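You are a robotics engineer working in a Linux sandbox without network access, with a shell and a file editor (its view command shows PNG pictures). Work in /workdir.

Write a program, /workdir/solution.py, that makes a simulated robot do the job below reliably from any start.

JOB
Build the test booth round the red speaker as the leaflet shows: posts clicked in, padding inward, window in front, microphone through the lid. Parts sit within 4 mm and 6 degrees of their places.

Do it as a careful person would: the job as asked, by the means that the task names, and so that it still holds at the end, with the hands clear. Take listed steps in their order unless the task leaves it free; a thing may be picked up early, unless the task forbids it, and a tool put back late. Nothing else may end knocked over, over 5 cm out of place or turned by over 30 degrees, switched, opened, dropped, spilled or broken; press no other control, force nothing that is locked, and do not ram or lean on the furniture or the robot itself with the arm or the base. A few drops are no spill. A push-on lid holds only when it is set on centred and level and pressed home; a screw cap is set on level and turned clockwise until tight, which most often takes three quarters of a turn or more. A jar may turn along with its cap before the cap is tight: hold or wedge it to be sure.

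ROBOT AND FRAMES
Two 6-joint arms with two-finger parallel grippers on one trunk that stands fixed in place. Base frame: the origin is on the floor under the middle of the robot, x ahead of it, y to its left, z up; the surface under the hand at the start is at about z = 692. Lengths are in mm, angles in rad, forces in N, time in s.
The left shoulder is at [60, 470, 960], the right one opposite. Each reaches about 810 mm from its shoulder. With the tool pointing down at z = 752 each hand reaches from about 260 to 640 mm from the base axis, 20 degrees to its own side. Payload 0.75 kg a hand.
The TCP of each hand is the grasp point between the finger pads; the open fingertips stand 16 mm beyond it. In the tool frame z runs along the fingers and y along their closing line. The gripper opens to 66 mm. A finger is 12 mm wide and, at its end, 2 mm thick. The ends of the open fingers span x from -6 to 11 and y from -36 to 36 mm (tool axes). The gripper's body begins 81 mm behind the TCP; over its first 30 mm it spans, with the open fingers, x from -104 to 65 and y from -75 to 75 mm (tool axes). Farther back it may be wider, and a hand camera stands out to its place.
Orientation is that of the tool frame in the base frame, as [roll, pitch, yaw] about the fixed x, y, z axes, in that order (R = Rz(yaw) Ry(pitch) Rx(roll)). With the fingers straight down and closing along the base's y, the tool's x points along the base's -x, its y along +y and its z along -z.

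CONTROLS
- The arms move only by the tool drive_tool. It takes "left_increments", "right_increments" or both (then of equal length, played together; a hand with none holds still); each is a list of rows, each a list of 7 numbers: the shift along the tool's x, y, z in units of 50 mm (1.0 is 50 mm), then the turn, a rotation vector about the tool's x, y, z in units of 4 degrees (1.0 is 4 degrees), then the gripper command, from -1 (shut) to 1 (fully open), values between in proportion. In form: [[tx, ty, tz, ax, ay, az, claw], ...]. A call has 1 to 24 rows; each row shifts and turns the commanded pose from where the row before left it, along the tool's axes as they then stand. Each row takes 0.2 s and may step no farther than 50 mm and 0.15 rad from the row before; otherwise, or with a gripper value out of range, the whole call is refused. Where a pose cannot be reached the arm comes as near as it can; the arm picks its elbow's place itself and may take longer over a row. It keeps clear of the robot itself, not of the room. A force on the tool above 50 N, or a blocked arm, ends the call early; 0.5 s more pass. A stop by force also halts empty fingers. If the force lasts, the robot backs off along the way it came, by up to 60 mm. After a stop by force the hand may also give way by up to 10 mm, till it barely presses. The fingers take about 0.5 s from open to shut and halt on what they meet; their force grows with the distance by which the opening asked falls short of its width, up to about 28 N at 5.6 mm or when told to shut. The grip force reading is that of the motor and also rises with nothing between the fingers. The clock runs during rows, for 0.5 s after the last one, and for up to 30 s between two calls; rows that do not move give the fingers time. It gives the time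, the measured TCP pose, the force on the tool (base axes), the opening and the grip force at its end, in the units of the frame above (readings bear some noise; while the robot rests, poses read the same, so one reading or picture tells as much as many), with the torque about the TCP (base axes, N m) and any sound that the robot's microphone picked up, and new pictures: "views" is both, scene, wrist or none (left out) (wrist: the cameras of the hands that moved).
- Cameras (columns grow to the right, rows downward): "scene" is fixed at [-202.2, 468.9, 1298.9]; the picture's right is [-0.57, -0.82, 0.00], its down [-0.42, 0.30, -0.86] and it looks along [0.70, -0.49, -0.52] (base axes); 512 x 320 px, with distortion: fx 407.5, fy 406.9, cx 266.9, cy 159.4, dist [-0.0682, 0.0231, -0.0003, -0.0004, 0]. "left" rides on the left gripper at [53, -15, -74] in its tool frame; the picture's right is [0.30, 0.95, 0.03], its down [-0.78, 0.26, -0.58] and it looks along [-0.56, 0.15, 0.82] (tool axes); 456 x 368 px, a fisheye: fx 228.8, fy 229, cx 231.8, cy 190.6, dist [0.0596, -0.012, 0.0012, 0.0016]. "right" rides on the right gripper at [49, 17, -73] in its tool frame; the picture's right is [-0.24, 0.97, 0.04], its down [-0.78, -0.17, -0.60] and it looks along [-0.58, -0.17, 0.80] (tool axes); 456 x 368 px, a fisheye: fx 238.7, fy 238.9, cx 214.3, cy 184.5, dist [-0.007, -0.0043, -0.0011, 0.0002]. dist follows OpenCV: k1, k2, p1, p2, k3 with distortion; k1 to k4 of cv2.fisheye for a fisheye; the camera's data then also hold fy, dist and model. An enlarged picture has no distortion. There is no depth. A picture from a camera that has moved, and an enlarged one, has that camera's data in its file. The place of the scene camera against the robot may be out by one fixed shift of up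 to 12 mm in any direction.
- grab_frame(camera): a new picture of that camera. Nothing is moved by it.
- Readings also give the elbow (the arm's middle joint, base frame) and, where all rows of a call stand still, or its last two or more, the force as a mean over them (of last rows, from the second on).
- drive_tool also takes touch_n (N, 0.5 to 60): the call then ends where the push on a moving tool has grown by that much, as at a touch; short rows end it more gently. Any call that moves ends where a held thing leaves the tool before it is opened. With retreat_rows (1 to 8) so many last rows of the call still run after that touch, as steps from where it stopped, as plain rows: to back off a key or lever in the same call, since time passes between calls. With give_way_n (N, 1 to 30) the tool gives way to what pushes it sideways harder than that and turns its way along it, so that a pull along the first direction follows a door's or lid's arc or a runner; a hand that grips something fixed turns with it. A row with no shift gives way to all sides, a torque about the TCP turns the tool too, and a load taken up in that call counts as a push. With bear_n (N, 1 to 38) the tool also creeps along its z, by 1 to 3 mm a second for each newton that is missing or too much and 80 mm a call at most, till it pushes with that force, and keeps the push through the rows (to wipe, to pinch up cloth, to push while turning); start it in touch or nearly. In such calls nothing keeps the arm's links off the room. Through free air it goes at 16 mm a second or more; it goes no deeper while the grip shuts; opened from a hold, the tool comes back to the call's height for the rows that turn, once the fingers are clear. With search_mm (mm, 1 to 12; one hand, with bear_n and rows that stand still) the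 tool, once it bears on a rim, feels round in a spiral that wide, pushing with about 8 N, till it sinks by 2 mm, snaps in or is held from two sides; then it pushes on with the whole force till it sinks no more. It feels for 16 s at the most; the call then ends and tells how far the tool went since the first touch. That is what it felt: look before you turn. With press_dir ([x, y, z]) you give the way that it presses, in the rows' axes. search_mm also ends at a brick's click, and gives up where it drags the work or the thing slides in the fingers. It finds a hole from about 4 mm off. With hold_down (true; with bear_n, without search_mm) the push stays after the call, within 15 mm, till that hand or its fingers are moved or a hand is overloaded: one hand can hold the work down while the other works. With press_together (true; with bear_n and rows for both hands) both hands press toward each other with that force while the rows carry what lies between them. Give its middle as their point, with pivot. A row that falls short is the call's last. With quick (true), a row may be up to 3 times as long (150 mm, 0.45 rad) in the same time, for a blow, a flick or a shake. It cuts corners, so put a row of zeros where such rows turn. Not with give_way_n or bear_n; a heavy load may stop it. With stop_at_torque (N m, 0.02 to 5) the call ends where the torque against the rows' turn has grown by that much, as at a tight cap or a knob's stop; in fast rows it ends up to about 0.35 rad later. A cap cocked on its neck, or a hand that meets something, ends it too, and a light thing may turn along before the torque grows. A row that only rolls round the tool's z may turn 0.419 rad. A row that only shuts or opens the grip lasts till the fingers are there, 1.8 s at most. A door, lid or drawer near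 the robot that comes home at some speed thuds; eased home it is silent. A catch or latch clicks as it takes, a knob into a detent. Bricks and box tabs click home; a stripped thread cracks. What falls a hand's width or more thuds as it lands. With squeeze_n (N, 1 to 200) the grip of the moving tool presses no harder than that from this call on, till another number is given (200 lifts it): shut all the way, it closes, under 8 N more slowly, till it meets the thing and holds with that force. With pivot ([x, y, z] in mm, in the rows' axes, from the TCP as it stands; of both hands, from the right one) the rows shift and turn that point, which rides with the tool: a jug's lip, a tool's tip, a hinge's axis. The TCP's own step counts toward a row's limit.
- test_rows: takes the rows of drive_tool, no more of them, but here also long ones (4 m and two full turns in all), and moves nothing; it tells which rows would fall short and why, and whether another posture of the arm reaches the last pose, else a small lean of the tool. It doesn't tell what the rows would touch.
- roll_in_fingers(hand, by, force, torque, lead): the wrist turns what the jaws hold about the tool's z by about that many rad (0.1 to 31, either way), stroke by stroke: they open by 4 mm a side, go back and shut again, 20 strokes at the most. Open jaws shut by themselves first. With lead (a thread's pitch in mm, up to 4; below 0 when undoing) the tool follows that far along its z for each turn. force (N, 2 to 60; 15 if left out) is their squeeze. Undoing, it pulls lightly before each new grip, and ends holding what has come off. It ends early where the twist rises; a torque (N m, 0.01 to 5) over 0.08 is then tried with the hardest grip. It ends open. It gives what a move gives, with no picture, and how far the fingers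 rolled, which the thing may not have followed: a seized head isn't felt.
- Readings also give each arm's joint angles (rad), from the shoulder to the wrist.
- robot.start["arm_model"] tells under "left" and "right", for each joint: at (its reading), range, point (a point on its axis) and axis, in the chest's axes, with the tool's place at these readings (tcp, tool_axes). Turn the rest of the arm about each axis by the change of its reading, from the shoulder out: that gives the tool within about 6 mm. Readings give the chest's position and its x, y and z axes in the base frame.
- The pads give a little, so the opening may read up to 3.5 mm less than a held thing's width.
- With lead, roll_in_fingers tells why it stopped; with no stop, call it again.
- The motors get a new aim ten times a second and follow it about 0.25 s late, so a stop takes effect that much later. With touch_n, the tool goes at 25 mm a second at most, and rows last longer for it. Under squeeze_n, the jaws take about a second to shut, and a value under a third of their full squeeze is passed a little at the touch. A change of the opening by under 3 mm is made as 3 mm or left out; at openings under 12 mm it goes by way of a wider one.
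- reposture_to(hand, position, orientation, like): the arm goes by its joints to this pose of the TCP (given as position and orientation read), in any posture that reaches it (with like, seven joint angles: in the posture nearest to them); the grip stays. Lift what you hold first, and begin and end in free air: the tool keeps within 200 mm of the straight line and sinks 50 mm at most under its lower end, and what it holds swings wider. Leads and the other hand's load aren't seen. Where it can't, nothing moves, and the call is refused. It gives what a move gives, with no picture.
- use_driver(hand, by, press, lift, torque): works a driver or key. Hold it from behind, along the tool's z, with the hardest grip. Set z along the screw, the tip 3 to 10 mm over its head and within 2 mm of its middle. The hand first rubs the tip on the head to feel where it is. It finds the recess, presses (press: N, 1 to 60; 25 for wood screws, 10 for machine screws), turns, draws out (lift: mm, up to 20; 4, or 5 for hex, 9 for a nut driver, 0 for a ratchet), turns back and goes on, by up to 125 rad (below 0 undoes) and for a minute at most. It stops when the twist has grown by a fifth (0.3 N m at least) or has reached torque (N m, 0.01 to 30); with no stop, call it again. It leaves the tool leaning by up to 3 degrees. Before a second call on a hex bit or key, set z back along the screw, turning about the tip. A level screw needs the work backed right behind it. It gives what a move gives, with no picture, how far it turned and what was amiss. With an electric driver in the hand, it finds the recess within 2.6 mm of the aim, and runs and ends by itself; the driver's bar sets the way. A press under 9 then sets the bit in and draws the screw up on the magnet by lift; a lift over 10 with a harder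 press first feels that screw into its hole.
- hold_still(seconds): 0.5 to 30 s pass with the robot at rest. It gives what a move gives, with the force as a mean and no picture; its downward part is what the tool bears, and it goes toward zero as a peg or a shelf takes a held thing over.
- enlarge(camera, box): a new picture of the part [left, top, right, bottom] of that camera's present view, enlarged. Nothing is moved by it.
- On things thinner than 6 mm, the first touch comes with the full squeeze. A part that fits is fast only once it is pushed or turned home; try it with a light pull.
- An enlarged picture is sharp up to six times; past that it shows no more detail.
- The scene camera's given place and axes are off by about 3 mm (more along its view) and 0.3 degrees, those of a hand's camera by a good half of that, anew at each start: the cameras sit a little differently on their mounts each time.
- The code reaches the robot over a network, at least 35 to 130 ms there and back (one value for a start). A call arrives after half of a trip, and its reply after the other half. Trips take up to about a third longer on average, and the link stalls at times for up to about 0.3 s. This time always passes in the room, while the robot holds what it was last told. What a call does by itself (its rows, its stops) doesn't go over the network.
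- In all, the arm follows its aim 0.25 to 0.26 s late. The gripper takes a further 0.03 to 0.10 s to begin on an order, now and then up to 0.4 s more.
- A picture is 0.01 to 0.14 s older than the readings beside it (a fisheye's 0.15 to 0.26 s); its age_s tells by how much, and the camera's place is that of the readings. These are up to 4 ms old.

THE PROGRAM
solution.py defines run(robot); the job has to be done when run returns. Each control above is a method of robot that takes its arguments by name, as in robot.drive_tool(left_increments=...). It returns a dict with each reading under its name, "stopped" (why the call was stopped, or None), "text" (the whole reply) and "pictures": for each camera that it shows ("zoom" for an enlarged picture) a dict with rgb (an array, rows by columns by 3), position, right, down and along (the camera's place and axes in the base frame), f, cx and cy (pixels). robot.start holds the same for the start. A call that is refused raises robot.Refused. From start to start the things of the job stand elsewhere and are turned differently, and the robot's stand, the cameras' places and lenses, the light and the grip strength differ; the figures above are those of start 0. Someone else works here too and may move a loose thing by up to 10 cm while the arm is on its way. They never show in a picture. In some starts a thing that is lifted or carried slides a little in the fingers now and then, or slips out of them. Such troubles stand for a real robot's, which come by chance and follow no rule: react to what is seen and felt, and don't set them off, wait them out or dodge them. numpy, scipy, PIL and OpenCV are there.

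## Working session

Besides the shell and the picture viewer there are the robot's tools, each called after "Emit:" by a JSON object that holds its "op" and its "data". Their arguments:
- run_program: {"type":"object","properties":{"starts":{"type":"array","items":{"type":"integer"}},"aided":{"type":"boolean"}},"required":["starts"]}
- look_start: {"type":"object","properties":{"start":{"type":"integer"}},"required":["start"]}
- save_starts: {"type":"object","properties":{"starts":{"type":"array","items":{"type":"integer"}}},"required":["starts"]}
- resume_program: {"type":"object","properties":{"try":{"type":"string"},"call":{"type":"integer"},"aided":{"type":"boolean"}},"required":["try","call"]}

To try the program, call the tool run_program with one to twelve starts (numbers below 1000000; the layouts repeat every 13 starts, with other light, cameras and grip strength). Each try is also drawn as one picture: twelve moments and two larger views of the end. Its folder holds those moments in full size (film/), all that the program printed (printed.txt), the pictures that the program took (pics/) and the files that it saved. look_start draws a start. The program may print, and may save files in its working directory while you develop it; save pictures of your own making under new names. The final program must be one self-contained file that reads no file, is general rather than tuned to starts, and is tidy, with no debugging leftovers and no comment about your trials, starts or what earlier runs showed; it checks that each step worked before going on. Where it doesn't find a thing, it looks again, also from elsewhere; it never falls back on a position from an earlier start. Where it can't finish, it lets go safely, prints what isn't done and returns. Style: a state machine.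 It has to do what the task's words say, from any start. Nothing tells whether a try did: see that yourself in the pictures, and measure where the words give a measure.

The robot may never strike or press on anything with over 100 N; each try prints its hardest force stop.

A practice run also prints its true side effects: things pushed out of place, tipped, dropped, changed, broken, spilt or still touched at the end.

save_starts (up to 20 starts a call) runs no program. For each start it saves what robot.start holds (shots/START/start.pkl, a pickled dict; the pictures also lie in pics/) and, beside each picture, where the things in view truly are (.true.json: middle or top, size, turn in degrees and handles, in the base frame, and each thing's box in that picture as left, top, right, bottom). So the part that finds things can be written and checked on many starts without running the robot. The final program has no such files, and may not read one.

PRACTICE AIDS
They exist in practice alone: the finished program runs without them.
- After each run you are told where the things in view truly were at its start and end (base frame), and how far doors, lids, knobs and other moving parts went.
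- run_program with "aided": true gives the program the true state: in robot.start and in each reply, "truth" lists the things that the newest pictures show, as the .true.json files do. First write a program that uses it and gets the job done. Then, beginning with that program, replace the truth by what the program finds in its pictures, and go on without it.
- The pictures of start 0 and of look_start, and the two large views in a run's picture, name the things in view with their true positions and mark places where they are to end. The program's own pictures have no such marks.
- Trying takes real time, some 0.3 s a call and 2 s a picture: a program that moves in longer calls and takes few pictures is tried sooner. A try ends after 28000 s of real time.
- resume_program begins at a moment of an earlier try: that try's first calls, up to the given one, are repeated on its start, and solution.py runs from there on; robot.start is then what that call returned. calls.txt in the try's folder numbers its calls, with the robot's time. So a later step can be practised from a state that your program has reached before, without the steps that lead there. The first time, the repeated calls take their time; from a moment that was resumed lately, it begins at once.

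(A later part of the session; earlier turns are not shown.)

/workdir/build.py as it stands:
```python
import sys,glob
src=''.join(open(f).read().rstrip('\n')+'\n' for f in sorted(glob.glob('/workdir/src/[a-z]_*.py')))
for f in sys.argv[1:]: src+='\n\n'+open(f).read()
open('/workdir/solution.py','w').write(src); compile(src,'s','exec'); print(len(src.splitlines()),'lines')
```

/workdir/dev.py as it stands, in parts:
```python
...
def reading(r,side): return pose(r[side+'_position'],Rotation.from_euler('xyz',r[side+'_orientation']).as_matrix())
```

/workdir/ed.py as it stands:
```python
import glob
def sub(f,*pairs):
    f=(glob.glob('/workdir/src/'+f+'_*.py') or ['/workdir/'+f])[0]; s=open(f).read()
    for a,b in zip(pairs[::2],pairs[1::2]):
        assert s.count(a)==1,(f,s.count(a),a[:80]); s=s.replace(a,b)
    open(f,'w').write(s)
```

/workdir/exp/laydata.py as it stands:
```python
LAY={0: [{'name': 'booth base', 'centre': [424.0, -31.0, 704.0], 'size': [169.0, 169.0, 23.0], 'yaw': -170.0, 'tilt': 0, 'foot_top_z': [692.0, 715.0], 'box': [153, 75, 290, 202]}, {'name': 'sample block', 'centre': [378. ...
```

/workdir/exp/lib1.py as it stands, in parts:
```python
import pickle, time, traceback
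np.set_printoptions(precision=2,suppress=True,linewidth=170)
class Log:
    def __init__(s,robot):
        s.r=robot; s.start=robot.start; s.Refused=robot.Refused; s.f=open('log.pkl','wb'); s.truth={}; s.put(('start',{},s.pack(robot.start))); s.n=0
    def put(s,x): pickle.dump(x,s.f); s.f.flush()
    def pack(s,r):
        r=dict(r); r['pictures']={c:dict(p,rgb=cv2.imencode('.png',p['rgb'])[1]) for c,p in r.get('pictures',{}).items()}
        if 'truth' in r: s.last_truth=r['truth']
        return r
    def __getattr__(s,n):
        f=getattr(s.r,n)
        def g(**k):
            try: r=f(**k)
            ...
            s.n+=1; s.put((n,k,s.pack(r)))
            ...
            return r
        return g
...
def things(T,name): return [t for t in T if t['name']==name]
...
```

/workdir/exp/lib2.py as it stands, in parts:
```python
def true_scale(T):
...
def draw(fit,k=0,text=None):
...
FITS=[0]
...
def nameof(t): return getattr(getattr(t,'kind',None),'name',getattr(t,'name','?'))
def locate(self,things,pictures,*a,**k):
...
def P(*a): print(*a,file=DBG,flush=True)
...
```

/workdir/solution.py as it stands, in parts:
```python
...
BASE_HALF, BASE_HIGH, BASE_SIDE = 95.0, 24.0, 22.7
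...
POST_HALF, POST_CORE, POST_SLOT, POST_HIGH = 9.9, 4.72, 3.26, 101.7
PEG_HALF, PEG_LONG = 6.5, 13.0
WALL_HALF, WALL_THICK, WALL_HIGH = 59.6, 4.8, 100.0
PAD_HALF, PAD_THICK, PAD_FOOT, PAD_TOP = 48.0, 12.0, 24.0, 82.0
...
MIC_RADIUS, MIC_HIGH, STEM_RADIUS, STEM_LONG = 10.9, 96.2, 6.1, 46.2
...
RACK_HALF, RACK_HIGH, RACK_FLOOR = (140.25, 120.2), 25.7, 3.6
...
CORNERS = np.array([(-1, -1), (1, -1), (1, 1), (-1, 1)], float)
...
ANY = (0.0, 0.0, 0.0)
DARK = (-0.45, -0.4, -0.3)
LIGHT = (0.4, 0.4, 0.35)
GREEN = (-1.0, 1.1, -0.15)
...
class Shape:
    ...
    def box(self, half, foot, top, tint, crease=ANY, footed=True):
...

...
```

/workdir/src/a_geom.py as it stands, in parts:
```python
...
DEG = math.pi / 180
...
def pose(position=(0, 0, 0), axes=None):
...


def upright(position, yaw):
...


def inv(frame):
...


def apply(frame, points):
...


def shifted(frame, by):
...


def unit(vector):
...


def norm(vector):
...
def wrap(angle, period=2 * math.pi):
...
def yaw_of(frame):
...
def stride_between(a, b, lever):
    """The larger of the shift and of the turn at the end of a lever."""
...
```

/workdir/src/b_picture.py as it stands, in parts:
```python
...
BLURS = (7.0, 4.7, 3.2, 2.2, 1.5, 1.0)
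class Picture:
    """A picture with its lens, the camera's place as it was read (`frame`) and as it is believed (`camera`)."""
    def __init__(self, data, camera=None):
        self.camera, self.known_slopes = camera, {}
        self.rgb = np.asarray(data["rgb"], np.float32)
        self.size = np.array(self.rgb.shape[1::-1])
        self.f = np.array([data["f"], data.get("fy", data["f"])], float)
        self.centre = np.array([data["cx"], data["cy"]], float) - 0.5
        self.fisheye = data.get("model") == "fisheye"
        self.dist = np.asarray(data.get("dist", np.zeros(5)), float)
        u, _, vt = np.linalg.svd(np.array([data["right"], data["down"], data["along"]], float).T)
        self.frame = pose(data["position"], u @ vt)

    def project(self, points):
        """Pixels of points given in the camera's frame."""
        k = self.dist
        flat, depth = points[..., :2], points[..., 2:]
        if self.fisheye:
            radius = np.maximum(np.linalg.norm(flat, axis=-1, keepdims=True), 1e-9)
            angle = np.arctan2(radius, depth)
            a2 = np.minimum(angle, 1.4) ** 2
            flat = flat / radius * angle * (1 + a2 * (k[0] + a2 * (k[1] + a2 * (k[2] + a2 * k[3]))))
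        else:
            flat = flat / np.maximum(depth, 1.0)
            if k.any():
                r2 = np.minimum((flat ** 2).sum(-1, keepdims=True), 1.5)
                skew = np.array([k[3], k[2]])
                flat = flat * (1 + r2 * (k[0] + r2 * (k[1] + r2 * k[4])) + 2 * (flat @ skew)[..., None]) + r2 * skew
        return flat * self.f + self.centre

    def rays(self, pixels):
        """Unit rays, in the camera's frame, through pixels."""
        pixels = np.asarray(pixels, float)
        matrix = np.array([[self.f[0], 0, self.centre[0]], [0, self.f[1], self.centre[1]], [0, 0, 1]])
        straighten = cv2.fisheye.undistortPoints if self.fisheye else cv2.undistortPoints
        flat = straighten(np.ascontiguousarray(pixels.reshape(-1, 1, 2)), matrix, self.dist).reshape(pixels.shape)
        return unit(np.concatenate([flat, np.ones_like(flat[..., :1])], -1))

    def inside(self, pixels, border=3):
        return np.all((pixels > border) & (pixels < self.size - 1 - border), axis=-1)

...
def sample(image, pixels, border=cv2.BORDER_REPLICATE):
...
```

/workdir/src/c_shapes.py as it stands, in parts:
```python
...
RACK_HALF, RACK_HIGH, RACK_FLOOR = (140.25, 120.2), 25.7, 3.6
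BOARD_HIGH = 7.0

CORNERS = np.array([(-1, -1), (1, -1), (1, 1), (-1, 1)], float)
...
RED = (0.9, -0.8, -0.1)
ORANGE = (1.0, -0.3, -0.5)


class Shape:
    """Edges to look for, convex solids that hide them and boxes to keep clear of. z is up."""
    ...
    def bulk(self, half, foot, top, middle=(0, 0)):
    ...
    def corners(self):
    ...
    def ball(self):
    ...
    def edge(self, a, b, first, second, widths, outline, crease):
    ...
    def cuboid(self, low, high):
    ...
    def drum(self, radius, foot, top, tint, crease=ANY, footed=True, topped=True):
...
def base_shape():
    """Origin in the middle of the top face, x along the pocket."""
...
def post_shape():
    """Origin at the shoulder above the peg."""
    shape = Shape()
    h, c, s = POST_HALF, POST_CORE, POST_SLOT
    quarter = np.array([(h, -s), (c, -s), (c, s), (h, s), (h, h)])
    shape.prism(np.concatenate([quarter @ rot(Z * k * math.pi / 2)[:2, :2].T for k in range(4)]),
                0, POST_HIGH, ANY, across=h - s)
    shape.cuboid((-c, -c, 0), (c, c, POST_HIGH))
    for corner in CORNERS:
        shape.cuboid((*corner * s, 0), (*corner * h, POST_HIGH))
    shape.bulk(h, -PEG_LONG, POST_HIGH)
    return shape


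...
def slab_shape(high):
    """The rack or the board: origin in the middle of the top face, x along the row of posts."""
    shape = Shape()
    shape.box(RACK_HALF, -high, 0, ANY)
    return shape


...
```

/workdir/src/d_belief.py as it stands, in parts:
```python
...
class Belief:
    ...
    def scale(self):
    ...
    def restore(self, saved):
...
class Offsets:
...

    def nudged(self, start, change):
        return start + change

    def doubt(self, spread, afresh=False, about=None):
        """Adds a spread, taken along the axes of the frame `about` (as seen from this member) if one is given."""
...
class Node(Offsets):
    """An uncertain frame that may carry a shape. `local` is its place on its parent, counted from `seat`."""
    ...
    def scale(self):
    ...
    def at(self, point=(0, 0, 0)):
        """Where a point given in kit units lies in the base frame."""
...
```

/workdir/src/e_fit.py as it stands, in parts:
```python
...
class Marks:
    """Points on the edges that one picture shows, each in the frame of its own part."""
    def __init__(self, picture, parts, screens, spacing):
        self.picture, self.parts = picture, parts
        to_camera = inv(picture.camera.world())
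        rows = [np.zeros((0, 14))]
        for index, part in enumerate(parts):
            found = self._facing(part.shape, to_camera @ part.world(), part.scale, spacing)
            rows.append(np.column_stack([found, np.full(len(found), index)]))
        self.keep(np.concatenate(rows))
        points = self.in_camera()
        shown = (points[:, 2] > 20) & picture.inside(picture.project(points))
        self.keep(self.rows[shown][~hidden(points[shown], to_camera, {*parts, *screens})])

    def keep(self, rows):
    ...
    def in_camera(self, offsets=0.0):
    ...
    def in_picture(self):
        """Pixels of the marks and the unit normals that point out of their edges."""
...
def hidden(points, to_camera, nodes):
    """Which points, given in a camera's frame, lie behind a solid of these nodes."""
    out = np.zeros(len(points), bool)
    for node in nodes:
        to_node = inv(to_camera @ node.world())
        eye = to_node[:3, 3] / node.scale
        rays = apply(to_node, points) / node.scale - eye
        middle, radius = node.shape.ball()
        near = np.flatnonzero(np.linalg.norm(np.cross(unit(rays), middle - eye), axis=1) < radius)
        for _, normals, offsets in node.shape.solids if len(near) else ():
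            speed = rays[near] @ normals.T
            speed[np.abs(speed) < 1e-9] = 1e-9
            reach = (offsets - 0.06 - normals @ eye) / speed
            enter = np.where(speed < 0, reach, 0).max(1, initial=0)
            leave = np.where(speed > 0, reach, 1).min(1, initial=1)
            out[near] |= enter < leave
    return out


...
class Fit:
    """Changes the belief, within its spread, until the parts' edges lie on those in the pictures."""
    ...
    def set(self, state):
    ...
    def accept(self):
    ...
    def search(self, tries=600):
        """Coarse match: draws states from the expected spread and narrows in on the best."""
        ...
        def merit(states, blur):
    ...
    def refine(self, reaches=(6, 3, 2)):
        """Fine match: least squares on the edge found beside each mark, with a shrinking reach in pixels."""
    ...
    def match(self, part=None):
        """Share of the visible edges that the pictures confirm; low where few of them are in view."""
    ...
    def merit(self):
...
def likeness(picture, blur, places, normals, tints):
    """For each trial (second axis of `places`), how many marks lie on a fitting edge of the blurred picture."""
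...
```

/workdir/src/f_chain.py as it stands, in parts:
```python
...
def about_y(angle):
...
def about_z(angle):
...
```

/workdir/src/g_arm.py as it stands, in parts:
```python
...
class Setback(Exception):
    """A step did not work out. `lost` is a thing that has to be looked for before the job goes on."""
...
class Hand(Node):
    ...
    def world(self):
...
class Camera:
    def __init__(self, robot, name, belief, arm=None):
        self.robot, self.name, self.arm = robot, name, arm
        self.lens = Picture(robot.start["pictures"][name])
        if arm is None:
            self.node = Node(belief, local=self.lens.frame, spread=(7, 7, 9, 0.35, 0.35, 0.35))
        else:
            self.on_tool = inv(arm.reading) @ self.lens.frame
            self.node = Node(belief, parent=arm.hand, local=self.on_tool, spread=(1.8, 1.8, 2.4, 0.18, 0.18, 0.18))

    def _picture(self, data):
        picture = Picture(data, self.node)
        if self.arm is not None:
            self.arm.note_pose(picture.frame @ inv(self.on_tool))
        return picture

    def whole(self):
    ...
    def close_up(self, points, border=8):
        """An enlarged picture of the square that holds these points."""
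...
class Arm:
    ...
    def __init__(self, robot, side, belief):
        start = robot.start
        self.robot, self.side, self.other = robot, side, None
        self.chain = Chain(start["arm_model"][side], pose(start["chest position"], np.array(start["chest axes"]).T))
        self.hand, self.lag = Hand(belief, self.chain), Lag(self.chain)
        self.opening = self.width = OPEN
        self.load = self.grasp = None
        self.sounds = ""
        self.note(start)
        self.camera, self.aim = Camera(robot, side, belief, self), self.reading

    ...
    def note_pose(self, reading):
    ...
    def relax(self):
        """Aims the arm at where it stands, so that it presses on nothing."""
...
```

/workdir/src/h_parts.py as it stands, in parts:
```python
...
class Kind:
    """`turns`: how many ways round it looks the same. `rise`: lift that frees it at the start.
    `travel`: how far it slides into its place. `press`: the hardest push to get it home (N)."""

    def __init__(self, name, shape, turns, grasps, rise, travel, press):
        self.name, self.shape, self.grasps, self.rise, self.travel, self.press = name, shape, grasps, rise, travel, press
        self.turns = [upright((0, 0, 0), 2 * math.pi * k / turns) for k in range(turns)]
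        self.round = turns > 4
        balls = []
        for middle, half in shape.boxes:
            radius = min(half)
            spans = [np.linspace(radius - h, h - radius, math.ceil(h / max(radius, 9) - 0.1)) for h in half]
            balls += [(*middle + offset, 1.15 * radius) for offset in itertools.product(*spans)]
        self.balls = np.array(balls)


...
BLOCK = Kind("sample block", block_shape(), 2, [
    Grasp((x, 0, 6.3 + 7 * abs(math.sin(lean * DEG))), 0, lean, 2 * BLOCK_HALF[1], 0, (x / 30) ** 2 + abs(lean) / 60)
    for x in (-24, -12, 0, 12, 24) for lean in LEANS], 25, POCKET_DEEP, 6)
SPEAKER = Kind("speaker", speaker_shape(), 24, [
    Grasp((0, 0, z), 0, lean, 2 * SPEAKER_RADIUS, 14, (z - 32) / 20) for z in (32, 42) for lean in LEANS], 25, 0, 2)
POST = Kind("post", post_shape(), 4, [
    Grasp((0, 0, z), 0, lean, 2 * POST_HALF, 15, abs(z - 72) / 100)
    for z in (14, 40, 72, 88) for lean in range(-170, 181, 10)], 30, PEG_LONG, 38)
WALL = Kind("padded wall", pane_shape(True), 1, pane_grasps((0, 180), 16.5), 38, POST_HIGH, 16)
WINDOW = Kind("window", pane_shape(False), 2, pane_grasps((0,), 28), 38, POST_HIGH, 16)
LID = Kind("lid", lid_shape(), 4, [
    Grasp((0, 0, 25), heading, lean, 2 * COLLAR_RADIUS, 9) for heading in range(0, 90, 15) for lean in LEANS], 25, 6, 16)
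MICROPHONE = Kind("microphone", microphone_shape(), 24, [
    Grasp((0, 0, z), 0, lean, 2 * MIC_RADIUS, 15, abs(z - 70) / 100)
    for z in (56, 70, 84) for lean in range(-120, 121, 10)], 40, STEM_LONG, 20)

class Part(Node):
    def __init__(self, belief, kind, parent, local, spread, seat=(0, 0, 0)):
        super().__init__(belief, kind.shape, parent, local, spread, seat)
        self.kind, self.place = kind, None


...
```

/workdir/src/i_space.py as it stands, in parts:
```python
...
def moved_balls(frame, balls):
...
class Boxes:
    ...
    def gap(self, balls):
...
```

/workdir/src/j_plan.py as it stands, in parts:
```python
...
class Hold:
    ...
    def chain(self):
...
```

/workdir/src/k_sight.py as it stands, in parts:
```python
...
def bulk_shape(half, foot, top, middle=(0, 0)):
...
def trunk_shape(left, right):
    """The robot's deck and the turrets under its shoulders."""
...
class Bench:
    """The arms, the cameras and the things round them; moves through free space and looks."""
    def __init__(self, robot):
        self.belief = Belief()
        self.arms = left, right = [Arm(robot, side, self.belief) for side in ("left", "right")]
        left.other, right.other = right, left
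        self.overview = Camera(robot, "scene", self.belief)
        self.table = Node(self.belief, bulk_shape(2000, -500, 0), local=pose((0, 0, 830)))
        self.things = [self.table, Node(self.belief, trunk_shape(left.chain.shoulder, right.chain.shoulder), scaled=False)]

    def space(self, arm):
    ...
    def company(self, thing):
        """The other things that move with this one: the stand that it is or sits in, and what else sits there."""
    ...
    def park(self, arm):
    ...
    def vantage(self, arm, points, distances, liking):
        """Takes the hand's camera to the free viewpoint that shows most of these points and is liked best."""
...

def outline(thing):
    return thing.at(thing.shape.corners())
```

View /workdir/v/a.png

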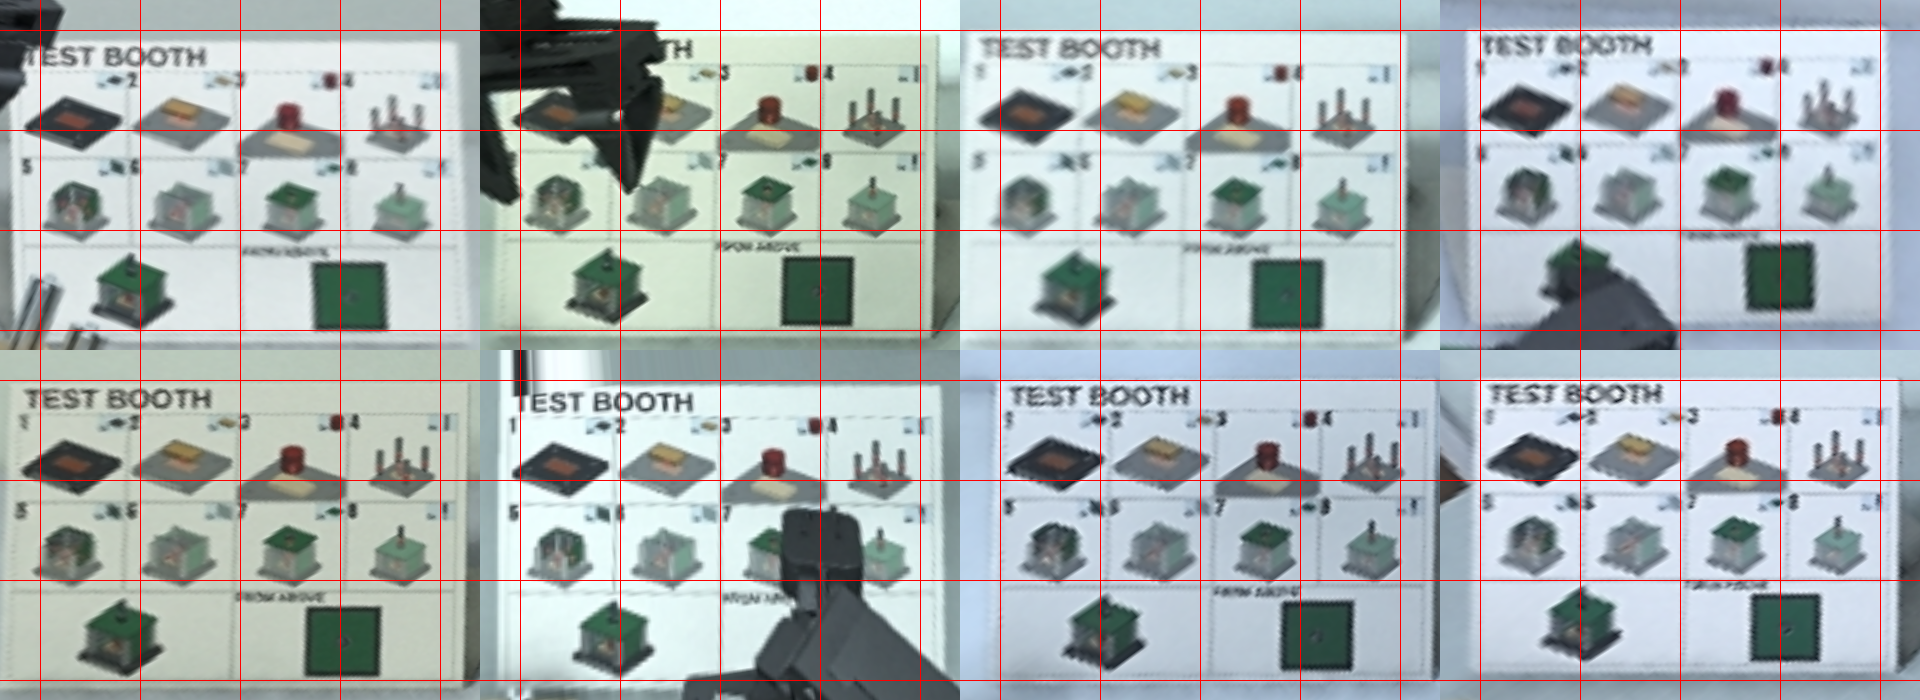

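```bash
cd /workdir && cat > /tmp/ed2.py <<'EOF'
import sys,re; sys.path.insert(0,'/workdir')
from ed import sub
# pictures: hand cameras only
s=open('/workdir/src/b_picture.py').read()
a=s.index('            if k.any():'); b=s.index('        return flat * self.f')
s=s[:a]+s[b:]
a=s.index('    def rays('); b=s.index('    def inside(')
s=s[:a]+s[b:]
s=s.replace('np.asarray(data.get("dist", np.zeros(5)), float)','data.get("dist")')
open('/workdir/src/b_picture.py','w').write(s)
sub('g','''    def __init__(self, robot, name, belief, arm=None):
        self.robot, self.name, self.arm = robot, name, arm
        self.lens = Picture(robot.start["pictures"][name])
        if arm is None:
            self.node = Node(belief, local=self.lens.frame, spread=(7, 7, 9, 0.35, 0.35, 0.35))
        else:
            self.on_tool = inv(arm.reading) @ self.lens.frame
            self.node = Node(belief, parent=arm.hand, local=self.on_tool, spread=(1.8, 1.8, 2.4, 0.18, 0.18, 0.18))
''','''    """The camera on a hand."""

    def __init__(self, arm, belief):
        self.robot, self.name, self.arm = arm.robot, arm.side, arm
        self.lens = Picture(arm.robot.start["pictures"][arm.side])
        self.on_tool = inv(arm.reading) @ self.lens.frame
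        self.node = Node(belief, parent=arm.hand, local=self.on_tool, spread=(1.8, 1.8, 2.4, 0.18, 0.18, 0.18))
''','''        if self.arm is not None:
            self.arm.note_pose(picture.frame @ inv(self.on_tool))
''','''        self.arm.note_pose(picture.frame @ inv(self.on_tool))
''','Camera(robot, side, belief, self)','Camera(self, belief)')
sub('k','''        self.overview = Camera(robot, "scene", self.belief)
''','')
sub('c','''ORANGE = (1.0, -0.3, -0.5)
''','''ORANGE = (1.0, -0.3, -0.5)
WOOD = (0.8, 0.1, -1.0)
''','''BOARD_HIGH = 7.0
''','''RACK_ROW, POST_LINE, PANE_LINE = (-100.0, -34.0, 32.0, 98.0), -75.0, 50.0
BOARD_HIGH, HOLDER_RADIUS, HOLDER_HIGH = 7.0, 15.0, 28.0
LABEL_HALF = 60.0
LEAFLET_SQUARE, LEAFLET_HALF, LEAFLET_ASIDE, LEAFLET_FOOT, LEAFLET_TOP = 35.5, 225.0, 107.0, -43.0, 262.0
''','''    shape.box(RACK_HALF, -high, 0, ANY)
    return shape
''','''    shape.box(RACK_HALF, -high, 0, WOOD)
    return shape


def holder_shape():
    shape = Shape()
    shape.drum(HOLDER_RADIUS, 0, HOLDER_HIGH, ANY)
    return shape


def leaflet_shape():
    """Origin in the middle of the dark square on the sheet, z up the sheet, x through it."""
    shape = Shape()
    square = np.column_stack([np.zeros(4), CORNERS * LEAFLET_SQUARE])
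    for a, b in zip(square, np.roll(square, -1, 0)):
        shape.edge(a, b, -X, unit(X + (a + b) / 1000), (99, 0), DARK, DARK)
    shape.cuboid((1, LEAFLET_ASIDE - LEAFLET_HALF, LEAFLET_FOOT), (4, LEAFLET_ASIDE + LEAFLET_HALF, LEAFLET_TOP))
    shape.bulk((6, LEAFLET_HALF + 8), LEAFLET_FOOT + 6, LEAFLET_TOP, (2, LEAFLET_ASIDE))
    return shape
''','''    shape.bulk(h, -PEG_LONG, POST_HIGH)
''','''    shape.bulk(h, 0, POST_HIGH)
    shape.box((PEG_HALF, PEG_HALF), -PEG_LONG, 0, ANY)
''')
sub('h','''    """`turns`: how many ways round it looks the same. `rise`: lift that frees it at the start.
    `travel`: how far it slides into its place. `press`: the hardest push to get it home (N)."""

    def __init__(self, name, shape, turns, grasps, rise, travel, press):
        self.name, self.shape, self.grasps, self.rise, self.travel, self.press = name, shape, grasps, rise, travel, press
''','''    """`turns`: how many ways round it looks the same. `rise`: lift that frees it at the start.
    `travel`: how far it slides into its place. `press`: the hardest push to get it home (N).
    `rests`: by how many degrees it may be tipped when it is left alone."""

    def __init__(self, name, shape, turns, grasps=(), rise=0, travel=0, press=0, rests=(0,)):
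        self.name, self.shape, self.grasps, self.rests = name, shape, grasps, rests
        self.rise, self.travel, self.press = rise, travel, press
''','30, PEG_LONG, 38)','30, PEG_LONG, 38, (0, 90))','40, STEM_LONG, 20)','''40, STEM_LONG, 14, (0, 90))
BASE = Kind("base", base_shape(), 2)
RACK = Kind("rack", slab_shape(RACK_HIGH), 1)
BOARD = Kind("board", slab_shape(BOARD_HIGH), 2)
HOLDER = Kind("holder", holder_shape(), 24)
LEAFLET = Kind("leaflet", leaflet_shape(), 4, rests=(30,))
STANDS = BASE, RACK, BOARD''','''    def __init__(self, belief, kind, parent, local, spread, seat=(0, 0, 0)):
        super().__init__(belief, kind.shape, parent, local, spread, seat)
        self.kind, self.place = kind, None
''','''    def __init__(self, belief, kind, parent=None, local=None, spread=(0,) * 6, seat=(0, 0, 0)):
        super().__init__(belief, kind.shape, parent, local, spread, seat)
        self.kind, self.origin = kind, None
''')
sub('e','''        self.keep(self.rows[shown][~hidden''','''        self.in_view = shown.sum() / max(len(shown), 1)
        self.keep(self.rows[shown][~hidden''')
EOF
python3 /tmp/ed2.py
cat > src/l_seek.py <<'EOF'


# ---------------------------------------------------------------- finding things

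class Sweep:
    """Tries a thing, with what sits in it, all over an area of one picture."""

    CELL = 20     # places along the side of a cell, within which the thing shows the same edges

    def __init__(self, bench, group, picture):
        self.bench, self.group, self.thing, self.picture = bench, group, group[0], picture
        shape = self.thing.shape
        self.radius = np.linalg.norm(np.array(shape.edges)[:, :3], axis=1).max()
        self.pitch = np.clip(np.median(np.ptp(np.array(shape.edges)[:, :3], axis=0)) / 15, 2.5, 11)
        self.others = Boxes([thing for thing in bench.things if thing is not bench.fog])
        self.random = np.random.default_rng(0)

    def _attitudes(self, rests):
        kind, yaw = self.thing.kind, yaw_of(self.thing.world())
        for rest in rests:
            period = 2 * math.pi / (1 if rest == 90 else len(kind.turns))
            count = 1 if kind.round and rest != 90 else math.ceil(period * self.radius / self.pitch / 1.6)
            for share in np.arange(count) / count - 0.5:
                yield about_z(yaw + share * period) @ about_y(rest * DEG)

    def stand_at(self, spot, axes):
        """Stands the thing on whatever lies under this spot; the spot's third number lifts it."""
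        stand, thing = self.bench.stand_under(spot), self.thing
        frame = pose((*spot[:2], stand.at()[2] + spot[2]), axes)
        low = (thing.shape.corners() * thing.scale @ axes[2]).min() / thing.scale[2]
        thing.parent, thing.local, thing.seat = stand, inv(stand.world()) @ frame, -Z * low

    def _best_in(self, spots, lifts, axes):
        """The score and spot of the best match in one cell; `lifts` are the heights that it would stand at."""
        picture, middle = self.picture, len(spots) // 2 + self.CELL // 2
        self.stand_at(spots[middle], axes)
        marks = Marks(picture, self.group, [], 9)
        if marks.in_view < 0.3 or len(marks.rows) < 8:
            return 0.0, spots[0]
        marks.keep(marks.rows[self.random.permutation(len(marks.rows))[:70]])
        points, normals = marks.in_camera().astype(np.float32), marks.in_picture()[1]
        shifts = spots + Z * lifts[:, None]
        shifts = ((shifts - shifts[middle]) @ picture.camera.world()[:3, :3]).astype(np.float32)
        size = self.pitch * picture.f[0] / norm(points[0])
        blur, kept = min(BLURS, key=lambda b: abs(b - 0.7 * size)), np.arange(len(spots))
        for some, share in ((slice(20), 8), (slice(None), len(spots))):
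            places = picture.project(points[some, None] + shifts[kept])
            scores = likeness(picture, blur, places, normals[some], marks.tints[some])
            kept = kept[np.argsort(-scores)[:len(spots) // share]]
        return scores.max() / len(points) * marks.in_view ** 0.5, spots[kept[0]]

    def _free(self):
        thing = self.thing
        return self.others.gap(moved_balls(thing.world(), thing.kind.balls * (*thing.scale, 0.4))).min() > 0

    def candidates(self, low, high, rests, count=6):
        """The likeliest spots and attitudes between two corners."""
        side, found = self.CELL * self.pitch, []
        steps = np.arange(self.CELL) * self.pitch
        cell = np.array(list(itertools.product(np.arange(low[2], high[2] + 1, 20), steps, steps)))[:, ::-1]
        attitudes = list(self._attitudes(rests))
        for x, y in itertools.product(np.arange(low[0], high[0], side), np.arange(low[1], high[1], side)):
            spots = cell + (x, y, 0)
            lifts = self.bench.heights_under(spots)
            found += [(*self._best_in(spots, lifts, axes), axes) for axes in attitudes]
        chosen = []
        for score, spot, axes in sorted(found, key=lambda option: -option[0])[:40 * count]:
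            self.stand_at(spot, axes)
            if score and len(chosen) < count and self._free() and all(
                    stride_between(pose(spot, axes), pose(*other), self.radius) > 4 * self.pitch for other in chosen):
                chosen.append((spot, axes))
        return chosen


class Scout:
    """Looks for the things of the kit, and learns on the way how the arms and cameras truly stand."""

    def __init__(self, bench):
        self.bench, self.belief = bench, bench.belief
        self.eyes = []

    def seek(self, group, picture, area, rests=None):
        """Looks for a thing, with what sits in it, all over an area; tells whether it is there."""
        bench, thing = self.bench, group[0]
        bench.things = [other for other in bench.things if other not in group]
        sweep, saved, options = Sweep(bench, group, picture), self.belief.saved(), []
        was = thing.parent, thing.seat
        slack = 0.0 if thing.kind in STANDS else 1.0
        for spot, axes in sweep.candidates(*area, rests or thing.kind.rests[:1]):
            sweep.stand_at(spot, axes)
            thing.doubt((sweep.pitch, sweep.pitch, slack, slack, slack, sweep.pitch / sweep.radius / DEG), True, pose(axes=axes.T))
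            options.append((Fit([picture], group, bench.screens()).search(300).refine(), thing.parent, thing.seat))
            self.belief.restore(saved)
        if options:
            bench.fit, thing.parent, thing.seat = max(options, key=lambda option: option[0].merit())
            if bench.fit.match() > 0.55:
                bench.fit.accept()
                bench.things += group
                return True
        thing.parent, thing.seat = was
        return False

    def look(self, points, distances, facing=Z, arm=None):
        """Takes a free hand's camera to a new viewpoint on these points, as near to `facing` as may be; gives it."""
        middle, bench = points.mean(0), self.bench
        arm = arm or min(bench.arms, key=lambda arm: norm(arm.chain.shoulder - middle - 200 * facing) + 300 * bool(arm.load))

        def liking(_, eye):
            return unit(eye - middle) @ facing + min([120] + [norm(eye - other) for other in self.eyes[-3:]]) / 300

        bench.park(arm.other)
        bench.vantage(arm, points, distances, liking)
        self.eyes.append(arm.camera.node.at())
        return arm.camera

    def track_down(self, groups, area, rests=None, looks=7):
        """Looks from one viewpoint after another until each thing has shown twice in one place; gives those that have not."""
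        bench, seen = self.bench, {group[0]: int(group[0] in self.bench.things) for group in groups}
        floor = np.array([(x, y, bench.table.at()[2] + 30) for x, y in itertools.product(*np.linspace(*area, 3).T[:2])])
        for _ in range(looks):
            groups = [group for group in groups if seen[group[0]] < 2]
            if not groups:
                break
            known = all(seen[group[0]] for group in groups)
            points = np.concatenate([edge_points(group[0]) for group in groups]) if known else floor
            wide = np.ptp(points, axis=0).max()
            camera = self.look(points, np.clip(wide, 240, 340) * np.array((1, 1.4)))
            picture = camera.whole() if wide > 420 else camera.close_up(points, 25)
            for group in groups:
                if seen[group[0]] and bench.locate(group, [picture], (1, 4), 0.6):
                    seen[group[0]] += 1
                else:
                    seen[group[0]] = int(self.seek(group, picture, area, rests))
        missing = [group for group in groups if seen[group[0]] < 2]
        bench.things = [thing for thing in bench.things if not any(thing in group for group in missing)]
        return [group[0] for group in missing]

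    def require(self, groups, area):
        for thing in self.track_down(groups, area):
            raise Setback(f"the {thing.kind.name} is nowhere to be seen")

    def calibrate(self, arm, base, views=8):
        """Views of the base from very different postures show the joints' hidden offsets."""
        bench, seen = self.bench, []

        def novelty(joints, _):
            changes = [norm((joints - other) * (2, 1.5, 1.5, 1, 1, 0.7)) for other in seen]
            return min(changes, default=-norm(joints - arm.hand.joints))

        good = 0
        while good < views:
            if len(seen) - good > 2 + good:
                raise Setback(f"the {arm.side} hand's camera does not make out the base")
            bench.vantage(arm, outline(base)[1::2], (260, 420), novelty)
            seen.append(arm.hand.joints)
            good += bench.locate([base], [arm.camera.close_up(outline(base), 50 if good < 2 else 12)], need=0.6)
        bench.park(arm)

    def find_base(self):
        bench = self.bench
        base = Part(self.belief, BASE, bench.table)
        for x, y in ((440, -130), (440, 130), (420, -330), (500, -50), (420, 330)):
            camera = self.look(np.array([(x, y, bench.table.at()[2])]), (380, 460))
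            if self.seek([base], camera.whole(), area_round((x, y), 215, 60)):
                bench.table.local = shifted(bench.table.local, Z * base.local[2, 3])
                base.local = shifted(base.local, -Z * base.local[2, 3])
                bench.befog(150, base.at()[0] + 160)
                for arm in (camera.arm, camera.arm.other):
                    self.calibrate(arm, base)
                self.belief.size.doubt((0.2, 2, 0, 0, 0, 0))
                return base
        raise Setback("the base is nowhere to be seen")

    def contrast(self, thing, camera, picture, inner, outer):
        """For the side of a thing (1 or -1 along its y) that a picture shows: log colour at inner less outer points."""
        to_camera = inv(camera.node.world())
        sight = unit(apply(inv(thing.world()), camera.node.at()) - inner.mean(0) * (1, 0, 1))
        side, shades = np.sign(sight[1]), []
        screens = [other for other in self.bench.screens() if other is not thing]
        for points in (inner, outer):
            points = apply(to_camera, thing.at(points * (1, side, 1)))
            pixels = picture.project(points)
            shown = picture.inside(pixels) & ~hidden(points, to_camera, screens)
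            shown &= unit(points) @ to_camera[:3, :3] @ thing.world()[:3, 1] * side < -0.2
            if shown.mean() < 0.4:
                return side, None
            shades.append(np.log(np.quantile(sample(picture.rgb, pixels[None, shown])[0], 0.6, axis=0) + 12))
        return side, shades[0] - shades[1]

    def turn_right_way(self, things, inner, outer, tint, side):
        """Of two equal ways round, gives each thing the one that has a patch of this tint on that side of its y."""
        votes = {thing: 0 for thing in things}
        for attempt in range(9):
            unsure = [thing for thing in things if abs(votes[thing]) < 2]
            if not unsure:
                break
            normal = unsure[0].world()[:3, 1]
            normal = normal * (np.sign(-normal[0]) if abs(normal[0]) > 0.4 else (-1) ** attempt)
            points = np.concatenate([thing.at(outer * (1, np.sign(normal @ thing.world()[:3, 1]), 1)) + normal for thing in unsure])
            camera = self.look(points, (240, 380), unit(normal + 1.2 * Z))
            picture = camera.close_up(np.concatenate([outline(thing) for thing in things]), 15)
            self.bench.locate([things[0]] + self.bench.company(things[0]), [picture])
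            for thing in things:
                shown, step = self.contrast(thing, camera, picture, inner, outer)
                P('  contrast', thing.kind.name, shown, step, None if step is None else step @ tint)
                if step is not None:
                    votes[thing] += shown * side * np.sign(step @ tint - 0.25)
        for thing, vote in votes.items():
            if not vote:
                raise Setback(f"it does not show which way round the {thing.kind.name} is")
            if vote < 0:
                thing.turn_about()

    def find_rack(self, area):
        """The rack with its posts and panes; the pane that is least like a green wall is the window."""
        rack = Part(self.belief, RACK, self.bench.table)
        posts = [Part(self.belief, POST, rack, None, (1, 1, 0.3, 0.5, 0.5, 2), (x, POST_LINE, 0)) for x in RACK_ROW]
        panes = [Part(self.belief, WALL, rack, upright((0, 0, 0), math.pi / 2), (1.5, 1, 0.5, 2, 0.2, 1),
                      (x, PANE_LINE, RACK_FLOOR - RACK_HIGH)) for x in RACK_ROW]
        self.require([[rack] + posts + panes], area)
        P('  panes', [self.bench.fit.match(pane) for pane in panes])
        window = min(panes, key=self.bench.fit.match)
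        window.kind, window.shape = WINDOW, WINDOW.shape
        window.put(rack, upright((0, 0, 0), math.pi / 2), (1.5, 1, 0.5, 1.5, 0.2, 1), window.seat)
        self.turn_right_way([pane for pane in panes if pane is not window],
                            strip(-40, 40, WALL_THICK / 2, PAD_TOP - 10), strip(-40, 40, WALL_THICK / 2, WALL_HIGH - 7),
                            -np.array(GREEN), 1)

    def find_board(self, area):
        board = Part(self.belief, BOARD, self.bench.table)
        self.require([[board]], area)
        area = area_round(board.at(), 160)
        self.require([[Part(self.belief, kind, board)] for kind in (LID, SPEAKER, MICROPHONE, BLOCK)], area)
        self.track_down([[Part(self.belief, HOLDER, board)]], area, looks=3)

    def survey(self):
        """Finds the whole kit; gives the base."""
        base = self.find_base()
        self.require([[Part(self.belief, LEAFLET, self.bench.table)]], area_round(base.at() + (210, -90, 0), 180))
        self.find_rack(area_round(base.at() + Y * 270, 215))
        self.find_board(area_round(base.at() - Y * 270, 215))
        self.bench.things.remove(self.bench.fog)
        ends = np.concatenate([strip(sign * (LABEL_HALF + 14), sign * (BASE_HALF - 5), BASE_HALF, -BASE_HIGH / 2) for sign in (-1, 1)])
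        self.turn_right_way([base], strip(-LABEL_HALF, LABEL_HALF, BASE_HALF, -BASE_HIGH / 2), ends, np.array(LIGHT), -1)
        return base


def area_round(middle, half, high=0):
    middle = np.array([*middle[:2], 0], float)
    return middle - (half, half, high), middle + (half, half, high)


def strip(first, last, y, z):
    return np.array([(x, y, z + up) for x in np.linspace(first, last, 25) for up in (-3, 0, 3)])


def edge_points(thing):
    return thing.at(np.array(thing.shape.edges)[:, :3])
EOF
cat > /tmp/ed3.py <<'EOF'
import sys,re; sys.path.insert(0,'/workdir')
from ed import sub
sub('k','''        self.table = Node(self.belief, bulk_shape(2000, -500, 0), local=pose((0, 0, 830)))
        self.things = [self.table, Node(self.belief, trunk_shape(left.chain.shoulder, right.chain.shoulder), scaled=False)]
''','''        level = min(arm.reading[2, 3] for arm in self.arms) - 255
        self.table = Node(self.belief, bulk_shape(2000, -500, 0), local=pose(Z * level), spread=(0, 0, 25, 0, 0, 0))
        self.fog = Node(self.belief, parent=self.table, scaled=False)
        trunk = Node(self.belief, trunk_shape(left.chain.shoulder, right.chain.shoulder), scaled=False)
        self.things = [self.table, trunk, self.fog]
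        self.befog(190, max(arm.reading[0, 3] for arm in self.arms) + 200)

    def befog(self, height, back):
        """Keeps the hands out of where things may stand that have not been found: below a height, and far ahead."""
        self.fog.shape = Shape()
        self.fog.shape.bulk(2000, 0, height)
        self.fog.shape.bulk((500, 2000), 0, 300, (back + 500, 0))

    def stands(self):
        return [thing for thing in self.things if isinstance(thing, Part) and thing.kind in STANDS]

    def stand_under(self, spot):
        return next((stand for stand in self.stands() if covers(stand, spot)), self.table)

    def heights_under(self, spots):
        return np.max([covers(stand, spots) * stand.at()[2] for stand in [self.table] + self.stands()], axis=0)
''','''def outline(thing):''','''def covers(stand, spots):
    flat = (spots - stand.at()) * (1, 1, 0) @ stand.world()[:3, :2]
    return np.all(np.abs(flat) < (stand.shape.high * stand.scale)[:2], axis=-1)


def outline(thing):''')
sub('e','''    for node in nodes:
''','''    for node in (node for node in nodes if node.shape.solids):
''')
sub('d','''    def nudged(self, start, change):
        return start @ pose''','''    def turn_about(self):
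        """Counts the same pose from the other way round."""
        signs = np.array((-1, -1, 1, -1, -1, 1))
        self.local = self.local @ upright((0, 0, 0), math.pi)
        self.belief.covariance[self.rows] *= signs[:, None]
        self.belief.covariance[:, self.rows] *= signs

    def nudged(self, start, change):
        return start @ pose''')
EOF
python3 /tmp/ed3.py
cat > exp/lib3.py <<'EOF'
class _Pk(pickle.Pickler):
    def persistent_id(s,o):
        if isinstance(o,Log): return 'robot'
        if isinstance(o,type) and globals().get(o.__name__) is o and o.__module__==Log.__module__: return o.__name__
        if isinstance(o,Kind): return [k for k,v in globals().items() if v is o][0]
def dump(name,obj):
    with open(name,'wb') as f: _Pk(f,protocol=1).dump(obj)
_seek=Scout.seek
def seek(self,group,picture,area,rests=None):
    FITS[0]+=1; picture.known_slopes={}; rgb=picture.rgb; picture.rgb=rgb.astype(np.uint8); f0=self.bench.__dict__.pop('fit',None)
    dump('s%03d.pkl'%FITS[0],(self,group,picture,area,rests)); picture.rgb=rgb
    t=time.process_time(); ok=_seek(self,group,picture,area,rests); f=getattr(self.bench,'fit',None)
    txt='seek %s none'%nameof(group[0])
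    if f is not None and f.marks:
        sv=self.belief.saved(); f.set(f.state)
        txt='seek %s %.2f/%d all %.2f chi %.0f'%(nameof(group[0]),f.match(group[0]),(f.owner==0).sum(),f.match(),f.state@f.state)
        cv2.imwrite('f%03d_0.jpg'%FITS[0],draw(f,0,txt)); self.belief.restore(sv)
    else: cv2.imwrite('f%03d_0.jpg'%FITS[0],picture.rgb[:,:,::-1].astype(np.uint8))
    P('  seek',FITS[0],'found' if ok else 'FAILED',txt,group[0].at().round(),round(yaw_of(group[0].world())/DEG),'%.1fs'%(time.process_time()-t),'call',self.bench.arms[0].robot.n)
    return ok
Scout.seek=seek
def compare(b):
    base=[t for t in b.things if nameof(t)=='base'][0]
    T=min(LAY.values(),key=lambda T:norm((things(T,'booth base')[0]['centre']-base.at())*(1,1,.3))); sc=true_scale(T)
    N={'base':'booth base','rack':'wall rack','board':'lid board','sample block':'sample block','speaker':'red speaker','lid':'booth lid','microphone':'measuring microphone','post':'corner post','window':'clear window','padded wall':'padded wall','leaflet':'test booth leaflet'}
    out=[]; d0=(base.at()-things(T,'booth base')[0]['centre'])[:2]
    for t in b.things:
        n=nameof(t)
        if n in N and things(T,N[n]):
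            c=t.at(t.shape.ball()[0]); u=min(things(T,N[n]),key=lambda u:norm(u['centre']-c)); d=norm((c-u['centre'])[:2]-d0)
            y=wrap(yaw_of(t.world())/DEG-u['yaw']-{'rack':90,'board':90,'leaflet':90,'padded wall':180}.get(n,0),360 if n=='base' else 360/len(t.kind.turns))*(not t.kind.round)
            P('  cmp',n,round(d,1),round(y,1),'' if t.parent is b.table else apply(inv(t.parent.world()),t.at())/t.scale)
            if d>(35 if n=='leaflet' else 4) or abs(y)>3: out.append('%s %.0f %.0f'%(n,d,y))
        elif n=='holder': P('  cmp holder',apply(inv(t.parent.world()),t.at())/t.scale)
    print('survey',b.arms[0].robot.n,'cpu %.0f'%time.process_time(),len(b.things),d0.round(),(b.belief.scale-sc)[1:]*100,out)
EOF
cat > exp/e10.py <<'EOF'
def main(robot):
    b=Bench(robot)
    for a in b.arms: a.relax()
    for a in b.arms: b.park(a)
    Scout(b).survey(); compare(b)
EOF
python3 build.py exp/lib1.py exp/lib2.py exp/lib3.py exp/laydata.py exp/e10.py
```

```text
2033 lines
```

Emit:
{"op": "run_program", "data": {"starts": [0,6]}}

```text
start 0: the program ran to its end; ended at 36 s after 14 calls; force stops 0; side effects: none; picture: runs/018_start0/film.png
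truly, at the start (base frame, mm): booth base middle [424.0, -31.0, 704.0], turned -170.0 degrees; sample block middle [378.0, -322.0, 706.0], turned 102.0 degrees; red speaker middle [362.0, -248.0, 722.0], turned 171.0 degrees; clear window middle [304.0, 230.0, 743.0], turned 102.0 degrees; padded wall middle [355.0, 241.0, 743.0], turned -78.0 degrees; padded wall middle [412.0, 253.0, 743.0], turned -78.0 degrees; padded wall middle [470.0, 266.0, 743.0], turned -78.0 degrees; booth lid middle [495.0, -302.0, 716.0], turned -159.0 degrees; measuring microphone middle [383.0, -389.0, 745.0], turned 94.0 degrees; corner post middle [327.0, 121.0, 759.0], turned 109.0 degrees; corner post middle [385.0, 133.0, 759.0], turned 102.0 degrees; corner post middle [443.0, 146.0, 759.0], turned -169.0 degrees; corner post middle [500.0, 158.0, 759.0], turned 102.0 degrees; wall rack middle [400.0, 205.0, 705.0], turned -78.0 degrees; lid board middle [462.0, -308.0, 709.0], turned -78.0 degrees
truly, at the end (base frame, mm): booth base middle [424.0, -31.0, 704.0], turned -170.0 degrees; sample block middle [378.0, -322.0, 706.0], turned 102.0 degrees; red speaker middle [362.0, -248.0, 722.0], turned 171.0 degrees; clear window middle [304.0, 230.0, 743.0], turned 102.0 degrees; padded wall middle [355.0, 241.0, 743.0], turned -78.0 degrees; padded wall middle [412.0, 253.0, 743.0], turned -78.0 degrees; padded wall middle [470.0, 266.0, 743.0], turned -78.0 degrees; booth lid middle [495.0, -302.0, 716.0], turned -159.0 degrees; measuring microphone middle [383.0, -389.0, 745.0], turned 94.0 degrees; corner post middle [327.0, 121.0, 759.0], turned 109.0 degrees; corner post middle [385.0, 133.0, 759.0], turned 102.0 degrees; corner post middle [443.0, 146.0, 759.0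], turned -169.0 degrees; corner post middle [500.0, 158.0, 759.0], turned 102.0 degrees; lid board middle [462.0, -308.0, 709.0], turned -78.0 degrees
EXC Setback("the right hand's camera does not make out the base")

start 6: the program ran to its end; ended at 201 s after 85 calls; force stops 0; side effects: none; picture: runs/018_start6/film.png
truly, at the start (base frame, mm): booth base middle [467.0, -157.0, 820.0], turned 18.0 degrees; sample block middle [431.0, -391.0, 823.0], turned 100.0 degrees; red speaker middle [437.0, -310.0, 841.0], turned -27.0 degrees; clear window middle [365.0, 113.0, 865.0], turned 110.0 degrees; padded wall middle [414.0, 131.0, 864.0], turned -70.0 degrees; padded wall middle [470.0, 151.0, 864.0], turned -70.0 degrees; padded wall middle [526.0, 171.0, 864.0], turned -70.0 degrees; booth lid middle [565.0, -381.0, 834.0], turned -173.0 degrees; measuring microphone middle [430.0, -458.0, 867.0], turned -68.0 degrees; corner post middle [403.0, 8.0, 882.0], turned 20.0 degrees; corner post middle [458.0, 28.0, 882.0], turned 110.0 degrees; corner post middle [514.0, 48.0, 882.0], turned 110.0 degrees; corner post middle [570.0, 68.0, 882.0], turned 110.0 degrees; wall rack middle [464.0, 101.0, 821.0], turned -70.0 degrees; lid board middle [515.0, -380.0, 826.0], turned -80.0 degrees
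truly, at the end (base frame, mm): booth base middle [467.0, -157.0, 820.0], turned 18.0 degrees; sample block middle [431.0, -391.0, 823.0], turned 100.0 degrees; red speaker middle [437.0, -310.0, 841.0], turned -27.0 degrees; clear window middle [365.0, 113.0, 865.0], turned 110.0 degrees; padded wall middle [414.0, 131.0, 864.0], turned -70.0 degrees; padded wall middle [470.0, 151.0, 864.0], turned -70.0 degrees; padded wall middle [526.0, 171.0, 864.0], turned -70.0 degrees; booth lid middle [565.0, -381.0, 834.0], turned -173.0 degrees; measuring microphone middle [430.0, -458.0, 867.0], turned -68.0 degrees; corner post middle [403.0, 8.0, 882.0], turned 20.0 degrees; corner post middle [458.0, 28.0, 882.0], turned 110.0 degrees; corner post middle [514.0, 48.0, 882.0], turned 110.0 degrees; corner post middle [570.0, 68.0, 882.0], turned 110.0 degrees; lid board middle [515.0, -380.0, 826.0], turned -80.0 degrees
EXC Setback('the microphone is nowhere to be seen')
```

```bash
cd /workdir; cut -c1-150 runs/018_start0/dbg.txt | head -8; grep -v '^  File\|^    ' runs/018_start6/dbg.txt | cut -c1-150; rm -f v/a.png; python3 tile.py v/a.png 4 1.0 runs/018_start0/f00[1-4]_0.jpg
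```

```text
  seek 1 found seek base 0.67/72 all 0.67 chi 1 [ 440. -293.  753.] -78 0.8s call 6
  fit 2 FAILED base 0.37/125 all 0.37 chi 12 [  9.7 -10.  -27. ] [0.  0.  0.2] call 8
  fit 3 FAILED base 0.41/135 all 0.41 chi 11 [ 10.   -8.2 -20.5] [ 0.   0.  -1.8] call 11
  fit 4 FAILED base 0.37/146 all 0.37 chi 3 [ 2.8  0.6 -8.5] [0.  0.  1.9] call 14
Traceback (most recent call last):
  File "solution.py", line 1933, in run
    try: main(Log(robot))
         ~~~~^^^^^^^^^^^^
Traceback (most recent call last):
<run_path>.Setback: the microphone is nowhere to be seen
```

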